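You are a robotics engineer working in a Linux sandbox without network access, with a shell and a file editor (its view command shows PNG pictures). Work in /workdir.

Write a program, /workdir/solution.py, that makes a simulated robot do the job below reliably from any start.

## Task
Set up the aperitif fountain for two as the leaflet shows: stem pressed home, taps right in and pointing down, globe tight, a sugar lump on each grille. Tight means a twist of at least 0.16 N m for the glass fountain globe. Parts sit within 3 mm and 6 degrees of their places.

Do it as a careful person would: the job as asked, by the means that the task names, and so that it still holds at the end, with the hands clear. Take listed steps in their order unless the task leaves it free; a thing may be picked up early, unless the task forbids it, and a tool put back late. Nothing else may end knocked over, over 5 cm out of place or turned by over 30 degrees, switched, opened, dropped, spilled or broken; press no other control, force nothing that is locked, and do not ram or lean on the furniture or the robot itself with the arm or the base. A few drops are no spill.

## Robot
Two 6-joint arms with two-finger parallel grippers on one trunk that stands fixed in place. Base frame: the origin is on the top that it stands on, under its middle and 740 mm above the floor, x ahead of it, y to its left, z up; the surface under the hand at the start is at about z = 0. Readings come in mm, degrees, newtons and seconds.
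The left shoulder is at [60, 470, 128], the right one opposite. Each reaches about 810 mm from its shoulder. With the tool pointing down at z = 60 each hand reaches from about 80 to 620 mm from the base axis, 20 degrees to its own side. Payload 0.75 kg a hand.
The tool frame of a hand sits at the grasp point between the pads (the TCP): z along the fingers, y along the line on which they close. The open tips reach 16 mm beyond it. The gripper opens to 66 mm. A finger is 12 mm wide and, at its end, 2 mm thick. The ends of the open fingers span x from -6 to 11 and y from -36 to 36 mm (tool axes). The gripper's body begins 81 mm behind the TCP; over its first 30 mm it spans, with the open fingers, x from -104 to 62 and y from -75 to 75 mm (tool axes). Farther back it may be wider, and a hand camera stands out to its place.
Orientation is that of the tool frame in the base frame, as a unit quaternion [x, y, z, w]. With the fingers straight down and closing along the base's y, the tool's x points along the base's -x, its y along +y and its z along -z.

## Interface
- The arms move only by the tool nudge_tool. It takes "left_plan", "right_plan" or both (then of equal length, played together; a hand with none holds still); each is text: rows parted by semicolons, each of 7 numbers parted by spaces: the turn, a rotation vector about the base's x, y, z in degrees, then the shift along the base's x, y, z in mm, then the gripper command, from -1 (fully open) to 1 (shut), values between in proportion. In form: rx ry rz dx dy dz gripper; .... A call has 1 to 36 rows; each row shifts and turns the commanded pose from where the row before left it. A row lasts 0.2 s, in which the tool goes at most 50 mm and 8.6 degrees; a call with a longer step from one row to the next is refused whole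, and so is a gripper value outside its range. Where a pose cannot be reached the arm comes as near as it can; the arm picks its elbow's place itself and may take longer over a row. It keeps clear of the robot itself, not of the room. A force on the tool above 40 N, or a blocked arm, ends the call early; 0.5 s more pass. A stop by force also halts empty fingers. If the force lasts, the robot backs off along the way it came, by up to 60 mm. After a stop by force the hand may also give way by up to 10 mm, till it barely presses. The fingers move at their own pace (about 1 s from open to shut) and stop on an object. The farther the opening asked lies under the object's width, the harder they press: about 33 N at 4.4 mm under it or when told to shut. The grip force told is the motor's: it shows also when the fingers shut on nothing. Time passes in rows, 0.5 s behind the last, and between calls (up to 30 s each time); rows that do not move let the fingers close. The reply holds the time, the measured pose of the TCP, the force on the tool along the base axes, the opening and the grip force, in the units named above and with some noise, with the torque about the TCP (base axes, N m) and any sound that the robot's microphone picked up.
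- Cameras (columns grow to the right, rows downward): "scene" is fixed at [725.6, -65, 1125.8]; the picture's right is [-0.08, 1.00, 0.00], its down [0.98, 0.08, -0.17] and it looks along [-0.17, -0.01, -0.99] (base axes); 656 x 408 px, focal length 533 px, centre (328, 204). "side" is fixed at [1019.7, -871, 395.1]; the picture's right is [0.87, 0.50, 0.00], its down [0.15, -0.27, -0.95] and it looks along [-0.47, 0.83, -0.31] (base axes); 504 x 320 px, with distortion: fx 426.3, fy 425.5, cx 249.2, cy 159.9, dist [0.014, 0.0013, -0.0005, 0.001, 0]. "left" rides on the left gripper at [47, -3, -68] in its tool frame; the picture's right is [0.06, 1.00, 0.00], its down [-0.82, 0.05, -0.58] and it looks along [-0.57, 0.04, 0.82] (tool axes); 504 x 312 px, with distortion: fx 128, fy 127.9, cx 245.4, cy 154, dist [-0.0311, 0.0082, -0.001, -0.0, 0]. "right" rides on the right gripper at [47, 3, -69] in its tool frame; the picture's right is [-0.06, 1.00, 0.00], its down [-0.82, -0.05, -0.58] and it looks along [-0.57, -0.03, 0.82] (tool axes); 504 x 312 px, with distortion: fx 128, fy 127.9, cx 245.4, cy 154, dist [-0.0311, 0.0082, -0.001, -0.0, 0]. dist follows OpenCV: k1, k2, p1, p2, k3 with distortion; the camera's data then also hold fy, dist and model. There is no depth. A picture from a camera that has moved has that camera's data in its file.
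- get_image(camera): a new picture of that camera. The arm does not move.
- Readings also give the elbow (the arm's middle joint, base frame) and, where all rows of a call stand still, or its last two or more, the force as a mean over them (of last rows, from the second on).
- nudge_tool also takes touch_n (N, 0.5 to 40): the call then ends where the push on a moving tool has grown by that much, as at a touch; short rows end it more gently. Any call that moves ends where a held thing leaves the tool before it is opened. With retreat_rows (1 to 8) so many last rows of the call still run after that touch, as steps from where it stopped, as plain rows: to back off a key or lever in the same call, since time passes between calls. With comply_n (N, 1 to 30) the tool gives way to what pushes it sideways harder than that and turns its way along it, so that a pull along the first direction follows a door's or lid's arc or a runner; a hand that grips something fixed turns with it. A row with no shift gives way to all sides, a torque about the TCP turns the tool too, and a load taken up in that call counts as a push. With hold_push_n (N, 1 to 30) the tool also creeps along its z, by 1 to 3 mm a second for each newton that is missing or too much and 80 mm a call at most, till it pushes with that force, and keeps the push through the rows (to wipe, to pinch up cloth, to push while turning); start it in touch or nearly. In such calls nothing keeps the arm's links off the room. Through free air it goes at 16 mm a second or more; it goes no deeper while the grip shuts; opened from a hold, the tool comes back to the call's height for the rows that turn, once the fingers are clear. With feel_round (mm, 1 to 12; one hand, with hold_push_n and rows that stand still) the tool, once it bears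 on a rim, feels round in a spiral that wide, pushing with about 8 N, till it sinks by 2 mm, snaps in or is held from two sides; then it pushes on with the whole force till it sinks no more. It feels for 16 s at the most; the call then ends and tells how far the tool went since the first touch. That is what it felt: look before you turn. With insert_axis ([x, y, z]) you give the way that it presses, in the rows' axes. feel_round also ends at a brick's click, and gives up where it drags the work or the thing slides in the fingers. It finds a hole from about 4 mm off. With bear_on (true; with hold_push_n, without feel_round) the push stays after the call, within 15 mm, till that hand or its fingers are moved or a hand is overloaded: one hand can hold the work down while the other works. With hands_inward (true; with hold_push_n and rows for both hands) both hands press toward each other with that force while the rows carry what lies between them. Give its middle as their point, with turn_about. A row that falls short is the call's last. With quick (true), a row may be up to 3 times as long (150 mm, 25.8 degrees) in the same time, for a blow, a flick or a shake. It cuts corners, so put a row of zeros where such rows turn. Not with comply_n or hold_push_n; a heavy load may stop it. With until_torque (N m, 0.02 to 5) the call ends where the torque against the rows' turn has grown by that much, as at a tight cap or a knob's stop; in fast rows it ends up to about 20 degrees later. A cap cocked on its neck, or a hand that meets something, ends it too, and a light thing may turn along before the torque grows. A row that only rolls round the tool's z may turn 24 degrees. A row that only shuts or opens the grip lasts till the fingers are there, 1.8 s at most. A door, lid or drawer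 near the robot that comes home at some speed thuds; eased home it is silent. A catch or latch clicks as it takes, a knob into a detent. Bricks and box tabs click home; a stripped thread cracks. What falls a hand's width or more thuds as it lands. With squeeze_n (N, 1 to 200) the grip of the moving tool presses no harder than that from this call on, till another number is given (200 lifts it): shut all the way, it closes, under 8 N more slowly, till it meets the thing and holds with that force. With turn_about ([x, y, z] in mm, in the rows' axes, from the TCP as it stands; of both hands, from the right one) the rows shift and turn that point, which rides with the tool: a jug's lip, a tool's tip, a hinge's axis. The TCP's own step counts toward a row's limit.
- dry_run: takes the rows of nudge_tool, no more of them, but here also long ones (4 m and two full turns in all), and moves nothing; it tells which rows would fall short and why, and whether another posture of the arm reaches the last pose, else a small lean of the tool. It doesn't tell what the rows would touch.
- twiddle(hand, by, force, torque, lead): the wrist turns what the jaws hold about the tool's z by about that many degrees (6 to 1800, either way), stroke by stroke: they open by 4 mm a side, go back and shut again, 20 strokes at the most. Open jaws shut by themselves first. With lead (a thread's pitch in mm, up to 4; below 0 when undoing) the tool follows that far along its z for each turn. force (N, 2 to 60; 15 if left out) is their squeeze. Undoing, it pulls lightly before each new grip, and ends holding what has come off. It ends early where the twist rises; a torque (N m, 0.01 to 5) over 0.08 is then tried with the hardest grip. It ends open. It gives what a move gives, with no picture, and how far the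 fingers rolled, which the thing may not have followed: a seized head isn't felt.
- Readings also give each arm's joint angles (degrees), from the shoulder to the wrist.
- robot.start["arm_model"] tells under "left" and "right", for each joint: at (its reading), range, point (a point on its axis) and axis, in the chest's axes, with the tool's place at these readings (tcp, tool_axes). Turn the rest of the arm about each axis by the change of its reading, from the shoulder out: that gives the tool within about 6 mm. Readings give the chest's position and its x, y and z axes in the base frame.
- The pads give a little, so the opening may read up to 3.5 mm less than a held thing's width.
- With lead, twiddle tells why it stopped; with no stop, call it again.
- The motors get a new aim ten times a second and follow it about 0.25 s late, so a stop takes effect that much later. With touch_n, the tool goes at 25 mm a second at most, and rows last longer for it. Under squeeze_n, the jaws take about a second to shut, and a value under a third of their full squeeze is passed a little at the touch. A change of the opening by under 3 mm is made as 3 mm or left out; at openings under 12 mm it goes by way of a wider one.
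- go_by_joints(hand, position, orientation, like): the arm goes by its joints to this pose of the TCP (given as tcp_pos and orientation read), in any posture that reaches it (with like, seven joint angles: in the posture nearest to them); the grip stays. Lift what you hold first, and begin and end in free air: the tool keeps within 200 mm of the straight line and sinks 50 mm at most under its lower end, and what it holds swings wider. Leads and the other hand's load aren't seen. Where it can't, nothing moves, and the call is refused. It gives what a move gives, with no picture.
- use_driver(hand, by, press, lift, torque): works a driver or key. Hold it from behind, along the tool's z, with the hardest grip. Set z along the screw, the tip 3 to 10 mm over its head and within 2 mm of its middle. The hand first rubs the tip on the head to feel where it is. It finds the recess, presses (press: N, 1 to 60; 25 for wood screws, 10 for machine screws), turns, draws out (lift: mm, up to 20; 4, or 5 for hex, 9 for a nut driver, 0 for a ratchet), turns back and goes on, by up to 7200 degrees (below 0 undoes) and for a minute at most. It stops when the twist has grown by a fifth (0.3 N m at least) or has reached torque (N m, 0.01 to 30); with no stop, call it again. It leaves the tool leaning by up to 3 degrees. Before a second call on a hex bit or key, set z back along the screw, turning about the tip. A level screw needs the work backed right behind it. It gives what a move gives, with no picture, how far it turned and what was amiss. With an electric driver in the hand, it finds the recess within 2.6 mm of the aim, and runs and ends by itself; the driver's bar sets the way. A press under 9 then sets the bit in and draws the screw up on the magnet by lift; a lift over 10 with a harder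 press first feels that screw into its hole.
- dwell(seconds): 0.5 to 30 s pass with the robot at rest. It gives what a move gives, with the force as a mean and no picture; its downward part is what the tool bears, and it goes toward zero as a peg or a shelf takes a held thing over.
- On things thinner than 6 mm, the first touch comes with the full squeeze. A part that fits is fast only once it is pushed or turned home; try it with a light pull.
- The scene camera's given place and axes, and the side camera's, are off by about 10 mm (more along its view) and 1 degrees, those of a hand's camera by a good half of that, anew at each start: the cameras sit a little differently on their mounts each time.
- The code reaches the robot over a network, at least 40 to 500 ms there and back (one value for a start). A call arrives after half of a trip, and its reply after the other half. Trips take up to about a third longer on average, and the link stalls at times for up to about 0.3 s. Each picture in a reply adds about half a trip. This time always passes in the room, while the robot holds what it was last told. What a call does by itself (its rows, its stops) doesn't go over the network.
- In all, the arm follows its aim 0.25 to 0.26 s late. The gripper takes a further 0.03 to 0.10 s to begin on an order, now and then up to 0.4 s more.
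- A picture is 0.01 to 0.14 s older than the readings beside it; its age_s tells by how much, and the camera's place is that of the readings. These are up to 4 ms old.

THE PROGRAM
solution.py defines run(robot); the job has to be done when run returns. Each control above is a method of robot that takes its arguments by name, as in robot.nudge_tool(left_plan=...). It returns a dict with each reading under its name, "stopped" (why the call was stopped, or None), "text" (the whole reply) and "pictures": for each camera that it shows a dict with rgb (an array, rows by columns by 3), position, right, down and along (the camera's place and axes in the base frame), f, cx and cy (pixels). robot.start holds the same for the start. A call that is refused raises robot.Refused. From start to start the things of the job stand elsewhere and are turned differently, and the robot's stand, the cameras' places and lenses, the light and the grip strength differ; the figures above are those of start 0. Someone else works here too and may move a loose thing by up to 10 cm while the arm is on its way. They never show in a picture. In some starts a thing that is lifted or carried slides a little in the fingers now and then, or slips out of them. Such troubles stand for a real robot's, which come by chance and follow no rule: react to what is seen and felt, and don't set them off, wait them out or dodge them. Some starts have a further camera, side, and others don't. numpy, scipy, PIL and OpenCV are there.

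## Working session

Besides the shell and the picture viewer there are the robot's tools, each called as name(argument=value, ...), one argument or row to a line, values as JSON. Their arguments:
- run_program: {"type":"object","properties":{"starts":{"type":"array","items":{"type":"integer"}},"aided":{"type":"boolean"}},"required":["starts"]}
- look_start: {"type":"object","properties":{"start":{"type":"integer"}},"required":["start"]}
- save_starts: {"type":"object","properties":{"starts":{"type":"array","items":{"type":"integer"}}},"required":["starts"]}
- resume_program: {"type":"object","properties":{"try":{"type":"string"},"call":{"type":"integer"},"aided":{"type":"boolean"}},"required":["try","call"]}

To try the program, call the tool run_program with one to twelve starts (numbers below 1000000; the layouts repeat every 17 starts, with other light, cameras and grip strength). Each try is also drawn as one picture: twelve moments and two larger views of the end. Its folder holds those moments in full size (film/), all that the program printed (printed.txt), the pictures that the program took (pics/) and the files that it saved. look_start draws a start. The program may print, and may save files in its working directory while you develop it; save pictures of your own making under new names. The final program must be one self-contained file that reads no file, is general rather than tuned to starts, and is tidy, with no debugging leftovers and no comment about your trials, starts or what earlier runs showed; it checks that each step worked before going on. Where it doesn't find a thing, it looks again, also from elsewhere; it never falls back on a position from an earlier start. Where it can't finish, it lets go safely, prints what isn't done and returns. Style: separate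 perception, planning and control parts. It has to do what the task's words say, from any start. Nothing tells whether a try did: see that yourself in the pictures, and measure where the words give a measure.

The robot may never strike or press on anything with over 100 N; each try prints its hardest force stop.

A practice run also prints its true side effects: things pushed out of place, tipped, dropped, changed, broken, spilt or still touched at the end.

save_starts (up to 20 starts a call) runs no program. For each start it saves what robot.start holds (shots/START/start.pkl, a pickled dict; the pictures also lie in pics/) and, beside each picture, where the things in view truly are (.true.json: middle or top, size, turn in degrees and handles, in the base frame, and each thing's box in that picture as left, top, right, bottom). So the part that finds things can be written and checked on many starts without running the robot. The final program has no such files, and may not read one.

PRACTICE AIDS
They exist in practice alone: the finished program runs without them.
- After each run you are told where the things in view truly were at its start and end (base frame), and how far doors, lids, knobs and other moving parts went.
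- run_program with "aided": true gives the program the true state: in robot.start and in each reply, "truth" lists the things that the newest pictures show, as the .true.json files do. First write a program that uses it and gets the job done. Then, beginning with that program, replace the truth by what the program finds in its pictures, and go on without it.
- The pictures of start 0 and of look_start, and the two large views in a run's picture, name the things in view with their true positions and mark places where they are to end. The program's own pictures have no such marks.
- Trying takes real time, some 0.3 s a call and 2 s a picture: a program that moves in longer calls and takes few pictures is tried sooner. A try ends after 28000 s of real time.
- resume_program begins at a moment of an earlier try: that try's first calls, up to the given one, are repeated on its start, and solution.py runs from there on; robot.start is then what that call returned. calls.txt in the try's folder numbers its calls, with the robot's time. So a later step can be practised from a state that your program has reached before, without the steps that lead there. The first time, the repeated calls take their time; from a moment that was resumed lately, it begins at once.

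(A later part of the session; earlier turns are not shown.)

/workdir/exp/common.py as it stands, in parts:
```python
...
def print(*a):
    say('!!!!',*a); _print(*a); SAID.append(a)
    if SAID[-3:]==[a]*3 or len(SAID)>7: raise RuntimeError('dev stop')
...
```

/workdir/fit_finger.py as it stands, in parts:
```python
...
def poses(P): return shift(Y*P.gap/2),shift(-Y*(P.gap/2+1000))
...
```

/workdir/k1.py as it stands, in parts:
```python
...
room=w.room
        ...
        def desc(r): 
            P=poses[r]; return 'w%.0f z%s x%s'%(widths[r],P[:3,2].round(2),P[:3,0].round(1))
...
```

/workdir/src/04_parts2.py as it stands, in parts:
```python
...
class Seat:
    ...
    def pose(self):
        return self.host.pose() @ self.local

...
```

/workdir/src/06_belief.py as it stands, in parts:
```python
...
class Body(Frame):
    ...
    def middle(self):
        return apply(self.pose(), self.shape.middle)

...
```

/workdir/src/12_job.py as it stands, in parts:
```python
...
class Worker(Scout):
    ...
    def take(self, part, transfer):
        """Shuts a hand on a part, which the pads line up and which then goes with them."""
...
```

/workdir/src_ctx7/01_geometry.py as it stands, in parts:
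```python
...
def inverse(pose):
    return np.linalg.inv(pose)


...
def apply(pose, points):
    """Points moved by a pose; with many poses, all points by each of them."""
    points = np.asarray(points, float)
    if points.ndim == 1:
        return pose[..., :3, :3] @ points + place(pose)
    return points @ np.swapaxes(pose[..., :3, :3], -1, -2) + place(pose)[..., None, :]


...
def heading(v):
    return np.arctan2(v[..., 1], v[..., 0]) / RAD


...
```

```bash
cd /workdir && export OMP_NUM_THREADS=1 && sed -i "1s/.*/exec(open('\/workdir\/dev.py').read())/" k1.py; python3 k1.py runs/027_start4/ck/0556_next.pkl v;  python3 k1.py runs/027_start3/ck/0491_next.pkl
```

```text
plinth [483.12  -0.32   0.13] 20.23788539419802
part [462.25 407.7   22.13] up [-0.03  0.01  1.  ] seat [549.05  23.76 159.84]
left 772 take reach 366 ok 198 0.0 leave reach 166 ok 82 0.01601314193799421 both inf
   take 0.0 w14 z[-0.17  0.04 -0.98] x[ 1.  -0.3 -0.2]
   take 0.0 w14 z[-0.  0. -1.] x[ 1.  -0.3 -0. ]
   take 0.0 w14 z[ 0.17 -0.04 -0.98] x[ 1.  -0.3  0.2]
   take 0.0 w14 z[ 0.62 -0.17 -0.77] x[ 0.7 -0.2  0.6]
   leave 0.0 w27 z[-0.   -0.98 -0.17] x[-0.  -0.2  1. ]
   leave 0.0 w27 z[-0.   -0.87 -0.5 ] x[ 0.   0.5 -0.9]
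   leave 0.0 w27 z[-0.   -0.98 -0.17] x[ 0.   0.2 -1. ]
   leave 0.0 w27 z[ 0.    0.98 -0.17] x[ 0.  -0.2 -1. ]
right 772 take reach 0 ok 0 inf leave reach 176 ok 2 1.4392984490160883 both inf
   take inf w14 z[-0.97  0.26  0.  ] x[0. 0. 1.]
   take inf w14 z[-0.95  0.25  0.17] x[ 0.2 -0.   1. ]
   take inf w14 z[-0.91  0.24  0.34] x[ 0.3 -0.1  0.9]
   take inf w14 z[-0.84  0.22  0.5 ] x[ 0.5 -0.1  0.9]
   leave 1.4 w14 z[-0.74 -0.2  -0.64] x[ 0.6  0.2 -0.8]
   leave 1.4 w14 z[ 0.74  0.2  -0.64] x[-0.6 -0.2 -0.8]
   leave inf w27 z[-0.   -0.5   0.87] x[0.  0.9 0.5]
   leave inf w27 z[-0.   -0.34  0.94] x[0.  0.9 0.3]
plinth [448.19  17.04   0.34] -22.51926482813433
part [580.24 331.91  15.88] up [ 0.11  0.98 -0.15] seat [383.06  42.77 160.03]
left 772 take reach 420 ok 0 inf leave reach 524 ok 204 0.016013141937991818 both inf
right 772 take reach 0 ok 0 inf leave reach 132 ok 60 0.016013141938001404 both inf
part [580.24 331.91  15.88] up [ 0.11  0.98 -0.15] seat [513.    -9.62 160.24]
left 772 take reach 420 ok 0 inf leave reach 222 ok 6 0.9518930747979648 both inf
right 772 take reach 0 ok 0 inf leave reach 180 ok 68 0.016013141937991818 both inf
part [ 513.87 -482.65    8.4 ] up [-0.17  0.98 -0.13] seat [383.06  42.77 160.03]
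left 772 take reach 0 ok 0 inf leave reach 524 ok 204 0.016013141937991818 both inf
right 772 take reach 664 ok 0 inf leave reach 132 ok 60 0.016013141938001404 both inf
part [ 513.87 -482.65    8.4 ] up [-0.17  0.98 -0.13] seat [513.    -9.62 160.24]
left 772 take reach 0 ok 0 inf leave reach 222 ok 6 0.9518930747979648 both inf
right 772 take reach 664 ok 0 inf leave reach 180 ok 68 0.016013141937991818 both inf
```

```bash
cd /workdir && export OMP_NUM_THREADS=1 && cat >> k1.py <<'E'
        if len(sys.argv)>2 and side=='left':
          for r in range(len(poses)):
            if widths[r]>20 and poses[r][2,2]<-0.3 and poses[r][1,2]>0 and poses[r][0,1]>0: print(desc(r),'d %.0f'%middles[r][2] if 0 else apply(inverse(poses[r]),middles[r]).round(0),take.costs[r].round(1),t[r].round(1),leave.costs[r].round(1),l[r].round(1))
          for b in room.bodies: 
            if b.known: print(b.kind.name,b.middle().round(0),round(float(heading(b.pose()[:3,0]))))
          print(len(room.clutter),len(room.suspect))
E
python3 k1.py runs/027_start4/ck/0556_next.pkl v | tail -45 | cut -c1-150; ls runs/027_start4/ov | tail -3; ls runs/027_start3/ov | tail -12
```

```text
w27 z[ 0.    0.5  -0.87] x[0.  0.9 0.5] [2. 0. 3.] [ 0. inf] 0.0 [inf inf] inf
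w27 z[ 0.    0.64 -0.77] x[0.  0.8 0.6] [2. 0. 3.] [inf inf] inf [inf inf] inf
w27 z[ 0.    0.77 -0.64] x[0.  0.6 0.8] [ 2. -0.  3.] [inf inf] inf [inf 0.3] 0.3
w27 z[ 0.    0.87 -0.5 ] x[0.  0.5 0.9] [ 2. -0.  3.] [inf 1.2] inf [inf  0.] 0.0
w27 z[ 0.    0.94 -0.34] x[0.  0.3 0.9] [ 2. -0.  3.] [inf inf] inf [inf  0.] 0.0
w27 z[ 0.    0.17 -0.98] x[0.  1.  0.2] [2. 0. 7.] [ 0. inf] 0.0 [inf inf] inf
w27 z[ 0.    0.34 -0.94] x[0.  0.9 0.3] [2. 0. 7.] [ 0. inf] 0.0 [inf inf] inf
w27 z[ 0.    0.5  -0.87] x[0.  0.9 0.5] [2. 0. 7.] [0. 2.] 0.0 [inf inf] inf
w27 z[ 0.    0.64 -0.77] x[0.  0.8 0.6] [2. 0. 7.] [inf inf] inf [inf inf] inf
w27 z[ 0.    0.77 -0.64] x[0.  0.6 0.8] [2. 0. 7.] [inf inf] inf [inf 0.2] 0.2
w27 z[ 0.    0.87 -0.5 ] x[0.  0.5 0.9] [2. 0. 7.] [inf 1.2] inf [inf  0.] 0.0
w27 z[ 0.    0.94 -0.34] x[0.  0.3 0.9] [ 2. -0.  7.] [inf inf] inf [inf  0.] 0.0
w27 z[ 0.    0.17 -0.98] x[0.  1.  0.2] [ 2.  0. 11.] [ 0. inf] 0.0 [inf inf] inf
w27 z[ 0.    0.34 -0.94] x[0.  0.9 0.3] [ 2.  0. 11.] [ 0. inf] 0.0 [inf inf] inf
w27 z[ 0.    0.5  -0.87] x[0.  0.9 0.5] [ 2.  0. 11.] [0.  1.9] 0.0 [inf inf] inf
w27 z[ 0.    0.64 -0.77] x[0.  0.8 0.6] [ 2.  0. 11.] [inf inf] inf [inf inf] inf
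w27 z[ 0.    0.77 -0.64] x[0.  0.6 0.8] [ 2.  0. 11.] [inf inf] inf [inf 0.2] 0.2
w27 z[ 0.    0.87 -0.5 ] x[0.  0.5 0.9] [ 2. -0. 11.] [inf 1.2] inf [inf  0.] 0.0
w27 z[ 0.    0.94 -0.34] x[0.  0.3 0.9] [ 2. -0. 11.] [inf inf] inf [inf  0.] 0.0
globe board [ 506. -289.   14.] 88
stem board [514. 305.  14.] 89
plinth [483.  -0.  19.] 20
leaflet [155.  45. 131.] 0
grille [417. -24. 103.] 20
grille [548.  24. 103.] 20
stem [483.  -1. 105.] 20
globe [ 264. -262.   47.] 152
tap [443. -15. 160.] -160
tap [523.  14. 159.] 20
glass [549.  24.  61.] 21
glass [418. -24.  62.] 19
sugar lump [416. -24. 110.] 22
sugar lump [547.  24. 110.] 21
key [416. -25. 175.] -159
key [462. 408.  22.] 76
1 0
right 772 take reach 0 ok 0 inf leave reach 176 ok 2 1.4392984490160883 both inf
   take inf w14 z[-0.97  0.26  0.  ] x[0. 0. 1.]
   take inf w14 z[-0.95  0.25  0.17] x[ 0.2 -0.   1. ]
   take inf w14 z[-0.91  0.24  0.34] x[ 0.3 -0.1  0.9]
   take inf w14 z[-0.84  0.22  0.5 ] x[ 0.5 -0.1  0.9]
   leave 1.4 w14 z[-0.74 -0.2  -0.64] x[ 0.6  0.2 -0.8]
   leave 1.4 w14 z[ 0.74  0.2  -0.64] x[-0.6 -0.2 -0.8]
   leave inf w27 z[-0.   -0.5   0.87] x[0.  0.9 0.5]
   leave inf w27 z[-0.   -0.34  0.94] x[0.  0.9 0.3]
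0564_scene.jpg
0566_left.jpg
0568_left.jpg
0476_left.jpg
0477_right.jpg
0480_left.jpg
0482_left.jpg
0485_right.jpg
0487_right.jpg
0491_scene.jpg
0493_left.jpg
0495_left.jpg
0499_scene.jpg
0501_left.jpg
0503_left.jpg
```

```bash
cd /workdir && cat t9.py; cat zz.py; cat tools_show.py; python3 tools_show.py 3; cat src/08_room.py
```

```text
exec(open('/workdir/t8.py').read().split("if __name__")[0].replace("        elif 'leaflet' in n","        elif n.startswith('board'): room.add(BOARDS['globe' in n],pose,sg)\n        elif 'leaflet' in n").replace("shift([*move,0])@pose","nudged(pose,move)").replace("move=(0,0)","move=np.zeros(6)").replace("for c in ['scene','side','left','right']:\n        try: d=json.load(open(f'/workdir/shots/{s}/","for c,u in itertools.product(['scene','side','left','right'],(s,s+17)):\n        try: d=json.load(open(f'/workdir/shots/{u}/").replace("            r=[]\n","            r=[]; room.bodies=[b for b in room.bodies if b.kind not in BOARDS]\n"))
for s in eval(sys.argv[1]):
    room,pl=make_room(s); t=time.time(); tr=plan_plinth(room,pl); step=difference(tr.goal,pl.pose()) if tr else np.zeros(6)
    print(s,place(pl.pose())[:2],round(heading(pl.pose()[:3,0])),'step',step[[0,1,5]],tr and (tr.side,round(tr.cost,1)),'%.1fs'%(time.time()-t))
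    o,P=evaluate(s,step)
    def best(res): return min(float(x.split('(')[0]) for r in res for x in r.split('/'))
    print('      ',' '.join('%s %s'%(k[-5:],'|'.join(res[0].replace(' ','') for res in v)) for k,v in o.items()).replace('inf(0)','-').replace('(1)',''),flush=True)
# python3 zz.py KIND half run:n ... : zoom on the body of that kind nearest to the view axis, after the look
exec(open('/workdir/dev.py').read()); load_common()
tiles=[]; kind=BY_WORD.get(sys.argv[1],PLINTH); H=float(sys.argv[2])
for a in sys.argv[3:]:
    run,n=a.split(':'); run=run if '_' in run else run.replace('.','_start'); room,P,T=snap(run,int(n)); room.see(P); P.pose=room.cameras[P.camera].pose()
    g=min(room.of_kind(kind),key=lambda b:norm(b.middle()-place(P.pose))*(1+angle_between(b.middle()-place(P.pose),P.pose[:3,2])/60))
    uv=P.project(g.middle()); half=P.focal[0]*H/norm(g.middle()-place(P.pose))
    marks=[(Edges(P,b.shape,b.pose(),room.blockers(P.camera,b)).pixels,(0,0,255) if b is g else (0,200,0)) for b in room.bodies if b.known and b.kind is not LEAFLET]
    marks+=[(Edges(P,sh,po).pixels,(255,255,0)) for t in room.tools.values() for sh,po in t.fingers()]
    if os.environ.get('ONE'): tiles.append(zoom(P,uv,half,int(os.environ['ONE']),marks,label='%s %s %s'%(a,P.camera,g.match and round(g.match,2)))); continue
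    tiles+=[zoom(P,uv,half,340,label='%s %s %s'%(a,P.camera,g.match and round(g.match,2))),zoom(P,uv,half,340,marks)]
sheet(tiles,min(len(tiles),1400//tiles[0].shape[0]))
import json,sys
for s in map(int,sys.argv[1:]):
    th={}
    for c in ['scene','side','left','right']:
        try: d=json.load(open(f'shots/{s}/pics/000_{c}.true.json'))
        except: continue
        for t in d['things']:
            th[(t['name'],str(t.get('centre',t.get('top'))))]=t
    print('---',s)
    for t in th.values():
        if 'size' not in t: print('  ',{k:v for k,v in t.items() if k!='box'}); continue
        print('  %-18s'%t['name'][-18:],[int(x) for x in t['centre']],'yaw',int(t['yaw']),'tilt',t['tilt'], t['size'] if t['name'].split()[-1] not in ('plinth','glass','grille','lump','tap','key','stem','globe','leaflet') else '')
--- 3
  le fountain plinth [447, 36, 19] yaw -12 tilt 0 
  aperitif glass     [512, -185, 49] yaw 60 tilt 0 
  sugar grille       [639, -171, 16] yaw 79 tilt 0 
  sugar lump         [595, -369, 14] yaw 131 tilt 0 
  brass fountain tap [537, -297, 28] yaw -90 tilt 1 
  black tap key      [516, -478, 8] yaw -10 tilt 96 
  aperitif glass     [493, 183, 49] yaw 4 tilt 0 
  sugar grille       [618, 289, 16] yaw 176 tilt 0 
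  sugar lump         [589, 454, 11] yaw 140 tilt 22 
  brass fountain tap [484, 411, 18] yaw -60 tilt 15 
  black tap key      [577, 334, 16] yaw 103 tilt 96 
  fountain stem      [404, 315, 20] yaw 100 tilt 89 
  ass fountain globe [391, -180, 60] yaw 124 tilt 0 
   {'name': 'striped t-shirt', 'centre': [326.0, -576.0, 31.0], 'corners': [[229.0, -540.0, 17.0], [318.0, -688.0, 49.0], [424.0, -550.0, 13.0], [351.0, -462.0, 3.0]], 'top_z': 96.0, 'own_corners': [[292.0, -548.0, 2.0], [350.0, -559.0, 1.0], [412.0, -544.0, 1.0], [278.0, -613.0, 1.0]], 'lies_open': 0.2, 'neck': [390.0, -595.0, 19.0]}
  f fountain leaflet [193, -32, 133] yaw 91 tilt 0 
  with fountain stem [514, 305, 15] yaw 87 tilt 0 


ROUGHLY_FLAT = [30, 30, 0.1, 0.05, 0.05, 2]     # how unsure the first pose of a thing is that lies flat on the table


class Room:
    """What is known of the hands, the cameras and the things on the table."""

    def __init__(self, start):
        self.belief = Belief()
        self.tools = {side: Tool(self.belief, Arm(start, side)) for side in SIDES}
        self.cameras = {"scene": Frame(self.belief, camera_pose(start["pictures"]["scene"]), [10, 10, 16, 1, 1, 1])}
        self.mounts = {side: inverse(read_tcp(start, side)) @ camera_pose(start["pictures"][side]) for side in SIDES}
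        for side, tool in self.tools.items():
            self.cameras[side] = Frame(self.belief, self.mounts[side], [6, 6, 6, 0.5, 0.5, 0.5], tool)
        self.jaws = Body(self.belief, Kind("finger", FINGERS[1], "dark"), np.eye(4), np.zeros(6))
        self.bodies, self.clutter, self.front = [], [], None
        self.suspect = []   # balls round spots where something may lie that has not been made out
        self.read(start)

    def read(self, reply):
        for side, tool in self.tools.items():
            joints, tcp = np.delete(reply[side + "_joint angles"], 2), read_tcp(reply, side)
            finer = tool.parent.arm.nearest(tcp, joints)
            if np.abs(finer - joints).max() < 0.25:
                joints = (joints + finer) / 2
            tool.read(joints, tcp, reply[side + "_finger_gap"])

    def read_camera(self, camera, data):
        """A hand's picture tells where that hand has crept to since the last readings."""
        if camera in SIDES:
            linkage = self.tools[camera].parent
            linkage.read(linkage.joints, camera_pose(data) @ inverse(self.mounts[camera]))

    def add(self, kind, pose, sigma):
        self.bodies.append(Body(self.belief, kind, pose, sigma))
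        return self.bodies[-1]

    def arm_as_balls(self, side, at_tool):
        linkage = self.tools[side].parent
        centres, radii, _ = arm_balls(linkage.arm, linkage.joints + linkage.offsets, at_tool)
        return Balls(apply(linkage.stand, centres), radii), np.eye(4)

    def blockers(self, camera, but=None):
        """All that may hide something from a camera."""
        found = [(body.shape, body.pose()) for body in self.bodies if body is not but and body.known and not body.shape.glassy]
        for side, tool in self.tools.items():
            found += tool.fingers() + ([] if side == camera else [self.arm_as_balls(side, GRIPPER_BALLS)])
        return found

    def calibrate_mount(self, picture):
        """Finds where a hand's camera sits, from the dark fingers in its picture."""
        tool, camera = self.tools[picture.camera], self.cameras[picture.camera]
        dark = 1 / (1 + np.exp((picture.rgb.max(2) - 85) / 10))
        for size, spreads in ((4, (8, 8, 5, 5, 3, 3, 2, 2)), (1.6, (3, 3, 2, 2))):
            picture.pose = camera.pose()
            seen = [(Edges(picture, shape, pose, spacing=5), pose) for shape, pose in tool.fingers()]
            points = np.vstack([apply(pose, edges.local[edges.contours]) for edges, pose in seen])
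            normals = np.vstack([edges.normals[edges.contours] for edges, _ in seen])

            def score(samples, spread):
                pixels = picture.project(points - size * samples[:, None])
                inner, outer = (sample(blurred(dark, spread), pixels + normals * spread * s) for s in (-1.2, 1.2))
                return (inner - outer).mean(1)

            camera.reset(tool, shift(size * cross_entropy(score, 3, spreads)) @ picture.pose, [1.5] * 3 + [0.45] * 3)
        matches = []
        for shape, pose in tool.fingers() * 2:
            self.jaws.shape = shape
            self.jaws.reset(tool, pose, [0.15] * 3 + [0.1] * 3)
            matches.append(sight(self.jaws, camera, picture, []) or 0)
        return min(matches[2:]) > self.jaws.kind.least_match

    def see(self, picture, bodies=None):
        """Learns from a picture, beginning with the largest things in it."""
        camera = self.cameras[picture.camera]
        picture.pose = camera.pose()

        def looming(body):
            return picture.focal[0] * body.shape.radius / norm(body.middle() - place(picture.pose))

        for body in sorted(bodies or self.bodies, key=lambda b: (b.kind not in FLAT, -looming(b))):
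            body.match = None
            if body.known and body.kind is not LEAFLET and looming(body) > (9 if body.inspected else 13):
                body.match = sight(body, camera, picture, self.blockers(picture.camera, body))
            picture.matches[body] = body.match or 0

    def lay(self, body, pose, sigma):
        """Notes that a thing lies on the table, where it is known as well as the nearest board is."""
        body.reset(self.landmark(place(pose)), pose, sigma, shift(apply(pose, body.shape.middle)))
        body.known = True

    def landmark(self, point):
        """The nearest board, or else the fixed camera."""
        return min(self.of_kind(*BOARDS), key=lambda board: norm(board.middle() - point), default=self.cameras["scene"])

    def under(self, point):
        """The spot on the ground under a point."""
        return point * [1, 1, 0] + Z * self.ground(point)

    def held_by(self, side):
        return next((body for body in self.bodies if body.parent is self.tools[side]), None)

    def of_kind(self, *kinds):
        return [body for body in self.bodies if body.kind in kinds]

    def ground(self, points):
        """The height of the plinth, a board or the table under points."""
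        heights = np.zeros(np.shape(points)[:-1])
        for body in self.of_kind(*FLAT):
            half, top = ((125, 60), SLAB) if body.kind is PLINTH else ((145, 135), BOARD_TOP)
            heights[np.all(np.abs(apply(inverse(body.pose()), points)[..., :2]) < half, -1)] = top
        return heights


class Finder:
    """Seeks things all over the table in one picture, leaving out what is accounted for."""

    def __init__(self, room, picture):
        self.room, self.picture = room, picture
        picture.pose = room.cameras[picture.camera].pose()
        arms = [room.arm_as_balls(side, gripper_balls(tool.gap)) for side, tool in room.tools.items() if side != picture.camera]
        self.hidden = picture.covered(arms, 9) | picture.covered(sum((tool.fingers() for tool in room.tools.values()), []), 4)
        self.views = [(picture, room.blockers(picture.camera))]

    def evidence(self, hue, hidden=-0.6):
        known = [(body.shape, body.pose()) for body in self.room.bodies if body.known and body.kind not in BOARDS]
        taken = self.picture.covered(known + self.room.clutter, 2)
        return np.where(self.hidden, hidden, np.where(taken, -0.6, 2 * hue - 1))

    def table_front(self):
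        """How far ahead the table reaches."""
        plain = from_above(self.picture, 1 - 2 * np.minimum(2 * self.picture.standout, 1), 0)[:, 40:-40].mean(1)
        return GRID[np.cumsum(plain * (GRID[:, 0, 0] > 450)).argmax(), 0, 0]

    def on_table(self):
        return (GRID[..., 0] > 190) & (GRID[..., 0] < self.room.front + 10)

    def flattened(self, pose):
        return frame(self.picture.on_plane(self.picture.project(place(pose)), 0), Z, pose[:3, 0])

    def flat_things(self, kinds, count):
        """The kinds and poses of large flat things that look alike at first sight, as they do when turned round."""
        found = []
        for score, pose in likely_poses(kinds[0], self.picture, self.evidence(self.picture.hues[kinds[0].colour], 0), self.on_table()):
            if score > 0.6 and len(found) < count:
                fits = [(kind, *polish(kind, pose @ turn(Z, angle), self.views)) for kind in kinds for angle in range(0, 360, 90)]
                kind, pose, *_ = max(fits, key=lambda fit: fit[-1])
                found.append((kind, self.flattened(pose)))
        return found

    def moved(self, body):
        """The pose of a flat thing that may have been pushed over the table by a hand's width."""
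        steps = np.arange(-108, 109, 4)
        blockers = [blocker for blocker in self.views[0][1] if norm(place(blocker[1]) - body.middle()) > 200]
        poses = body.pose() @ turn(Z, np.arange(-30, 31, 3))
        return self.flattened(best_fit(body.kind, poses, np.array(list(itertools.product(steps, steps, [0]))), [(self.picture, blockers)], 3)[0])

    def leaflet(self):
        """The pose of the leaflet, which stands between the arms and faces the work."""
        between_the_arms = (GRID[..., 0] < 330) & (np.abs(GRID[..., 1]) < 330)
        facing = [pose for pose in lying_poses(LEAFLET, 2) if pose[0, 0] > 0.8]
        evidence = self.evidence(self.picture.hues["pale"], 0)
        found = likely_poses(LEAFLET, self.picture, evidence, between_the_arms, facing, [200, 0, 130] - place(self.picture.pose))
        return self.flattened(polish(LEAFLET, found[0][1], self.views)[0]) if found else None

    def clutter(self):
        """Balls over all that is too large to be a part."""
        unknown = (from_above(self.picture, self.evidence(self.picture.standout), 40) > 0) & (GRID[..., 0] < self.room.front - 40)
        cores = cv2.erode((unknown & self.on_table()).astype(np.uint8), disc(62 / CELL), borderValue=0)
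        spots = GRID[::8, ::8][(unknown & (cv2.dilate(cores, disc(100 / CELL)) > 0))[::8, ::8]]
        return [(Balls(np.vstack([spots + 25 * Z, spots + 70 * Z]), np.full(2 * len(spots), 28)), np.eye(4))] if len(spots) else []

    def part(self, kind, shunned=(), near=None):
        """The likeliest pose of a part, away from spots where it was sought in vain; None if none is likely."""
        allowed, line = self.on_table(), -Z
        for spot in shunned:
            allowed &= norm((GRID - spot)[..., :2]) > 22
        if near is not None:
            allowed &= norm((GRID - near)[..., :2]) < 70 + kind.shape.radius
            line = near - place(self.picture.pose)
        likely = likely_poses(kind, self.picture, self.evidence(self.picture.hues[kind.colour]), allowed, line=line)
        best = (0, None)
        for score, pose in likely:
            if score > max(0.3, likely[0][0] - 0.15):
                pose, _, merit = fit_lying(kind, self.room.under(apply(pose, kind.shape.middle)), self.views, 3)
                best = max(best, (score + merit / 2, pose), key=lambda found: found[0])
        return best[1]
```

```bash
cd /workdir && export OMP_NUM_THREADS=1 && grep "fit.*key" runs/027_start3/trace.txt | cut -c1-120; cat t8.py | head -40; python3 zz.py key 25 027.3:482 027.3:480 027.3:485 027.3:487 027.4:566 027.4:568
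```

```text
  fit 179 key True 0.47 [577.0, 334.0, 16.0] 103.00 96 est [580.48 333.36  15.93] 103.58 98.19
  fit 482 key True 0.45 [577.0, 334.0, 16.0] 103.00 96 est [580.68 332.3   15.86] 103.07 98.60
  fit 487 key True 0.47 [516.0, -478.0, 8.0] -10.00 96 est [ 515.13 -482.39    8.4 ] -9.55 97.19
  fit 495 key True 0.52 [577.0, 334.0, 16.0] 103.00 96 est [580.54 330.86  16.49] 98.32 96.13
  fit 503 key True 0.49 [577.0, 334.0, 16.0] 103.00 96 est [580.48 330.55  16.43] 99.09 96.27
exec(open('/workdir/dev.py').read())
def truth(s):
    th={}
    for c in ['scene','side','left','right']:
        try: d=json.load(open(f'/workdir/shots/{s}/pics/000_{c}.true.json'))
        except: continue
        for t in d['things']:
            if 'size' in t: th[(t['name'],str(t.get('centre')))]=t
    return list(th.values())
def make_room(s,move=(0,0)):
    st=start_of(s); room=Room(st); sg=np.zeros(6)
    for k in SIDES: room.tools[k].read(Hand.PARKED,room.tools[k].parent.arm.tcp(Hand.PARKED),66)
    for t in truth(s):
        n=t['name']; pose=shift(np.array(t['centre'])*[1,1,0])@turn(Z,t['yaw'])
        if 'plinth' in n: pl=room.add(PLINTH,shift([*move,0])@pose,sg)
        elif 'leaflet' in n: room.add(LEAFLET,pose@turn(Z,-90)@shift(96*X),sg)
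    return room,pl
def rest(kind,up,xy,yaw):
    u=inverse(frame(np.zeros(3),up,X if abs(unit(up)[0])<0.7 else Z))@shift(-kind.shape.middle)
    return shift([*xy,-apply(u,kind.shape.hull)[:,2].min()])@turn(Z,yaw)@u
def evaluate(s,move=(0,0)):
    room,pl=make_room(s,move); P=pl.pose(); S=P@shift(20*Z); out={}
    ends=HALF_TURN if P[0,0]>0 else HALF_TURN[::-1]
    def go(kind,goal,ups):
        res=[]; fit=FITS[kind]; way=goal[:3,:3]@fit.way*(fit.depth+HOVER)
        for up in ups:
            r=[]
            for k,sg in (('left',1),('right',-1)):
                sp=Space(room,k,alone=True)
                c=np.array([plan_transfer(sp,kind,rest(kind,up,(520,300*sg),a),goal[None],way).cost for a in (range(0,360,45) if kind is TAP or up is not Z else (0,60,120) if kind in (KEY,LUMP) else (0,))])
                r.append('%4.1f(%d)'%(c.min(),(c<7).sum()))
            res.append('/'.join(r))
        out.setdefault(kind.name,[]).append(res)
    go(STEM,S,[Y]); room.add(STEM,S,np.zeros(6))
    for kind,f,ups in ((GLASS,lambda e:P@e@shift([70,0,19.5]),[Z,X]),(GRILLE,lambda e:P@e@shift([70,0,94.5]),[Z]),(LUMP,lambda e:P@e@shift([70,0,110.3]),[Z]),
        (TAP,lambda e:S@e@shift([22,0,144]),[leaning(15),Y,-Y]),(KEY,lambda e:S@e@shift([70,0,141]),[Z,Y])):
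        for e in ends: go(kind,f(e),ups)
        for e in ends: room.add(kind,f(e),np.zeros(6))
    go(GLOBE,S@shift(HEAD_TOP*Z),[Z,leaning(55),leaning(108)])
    return out,P
```

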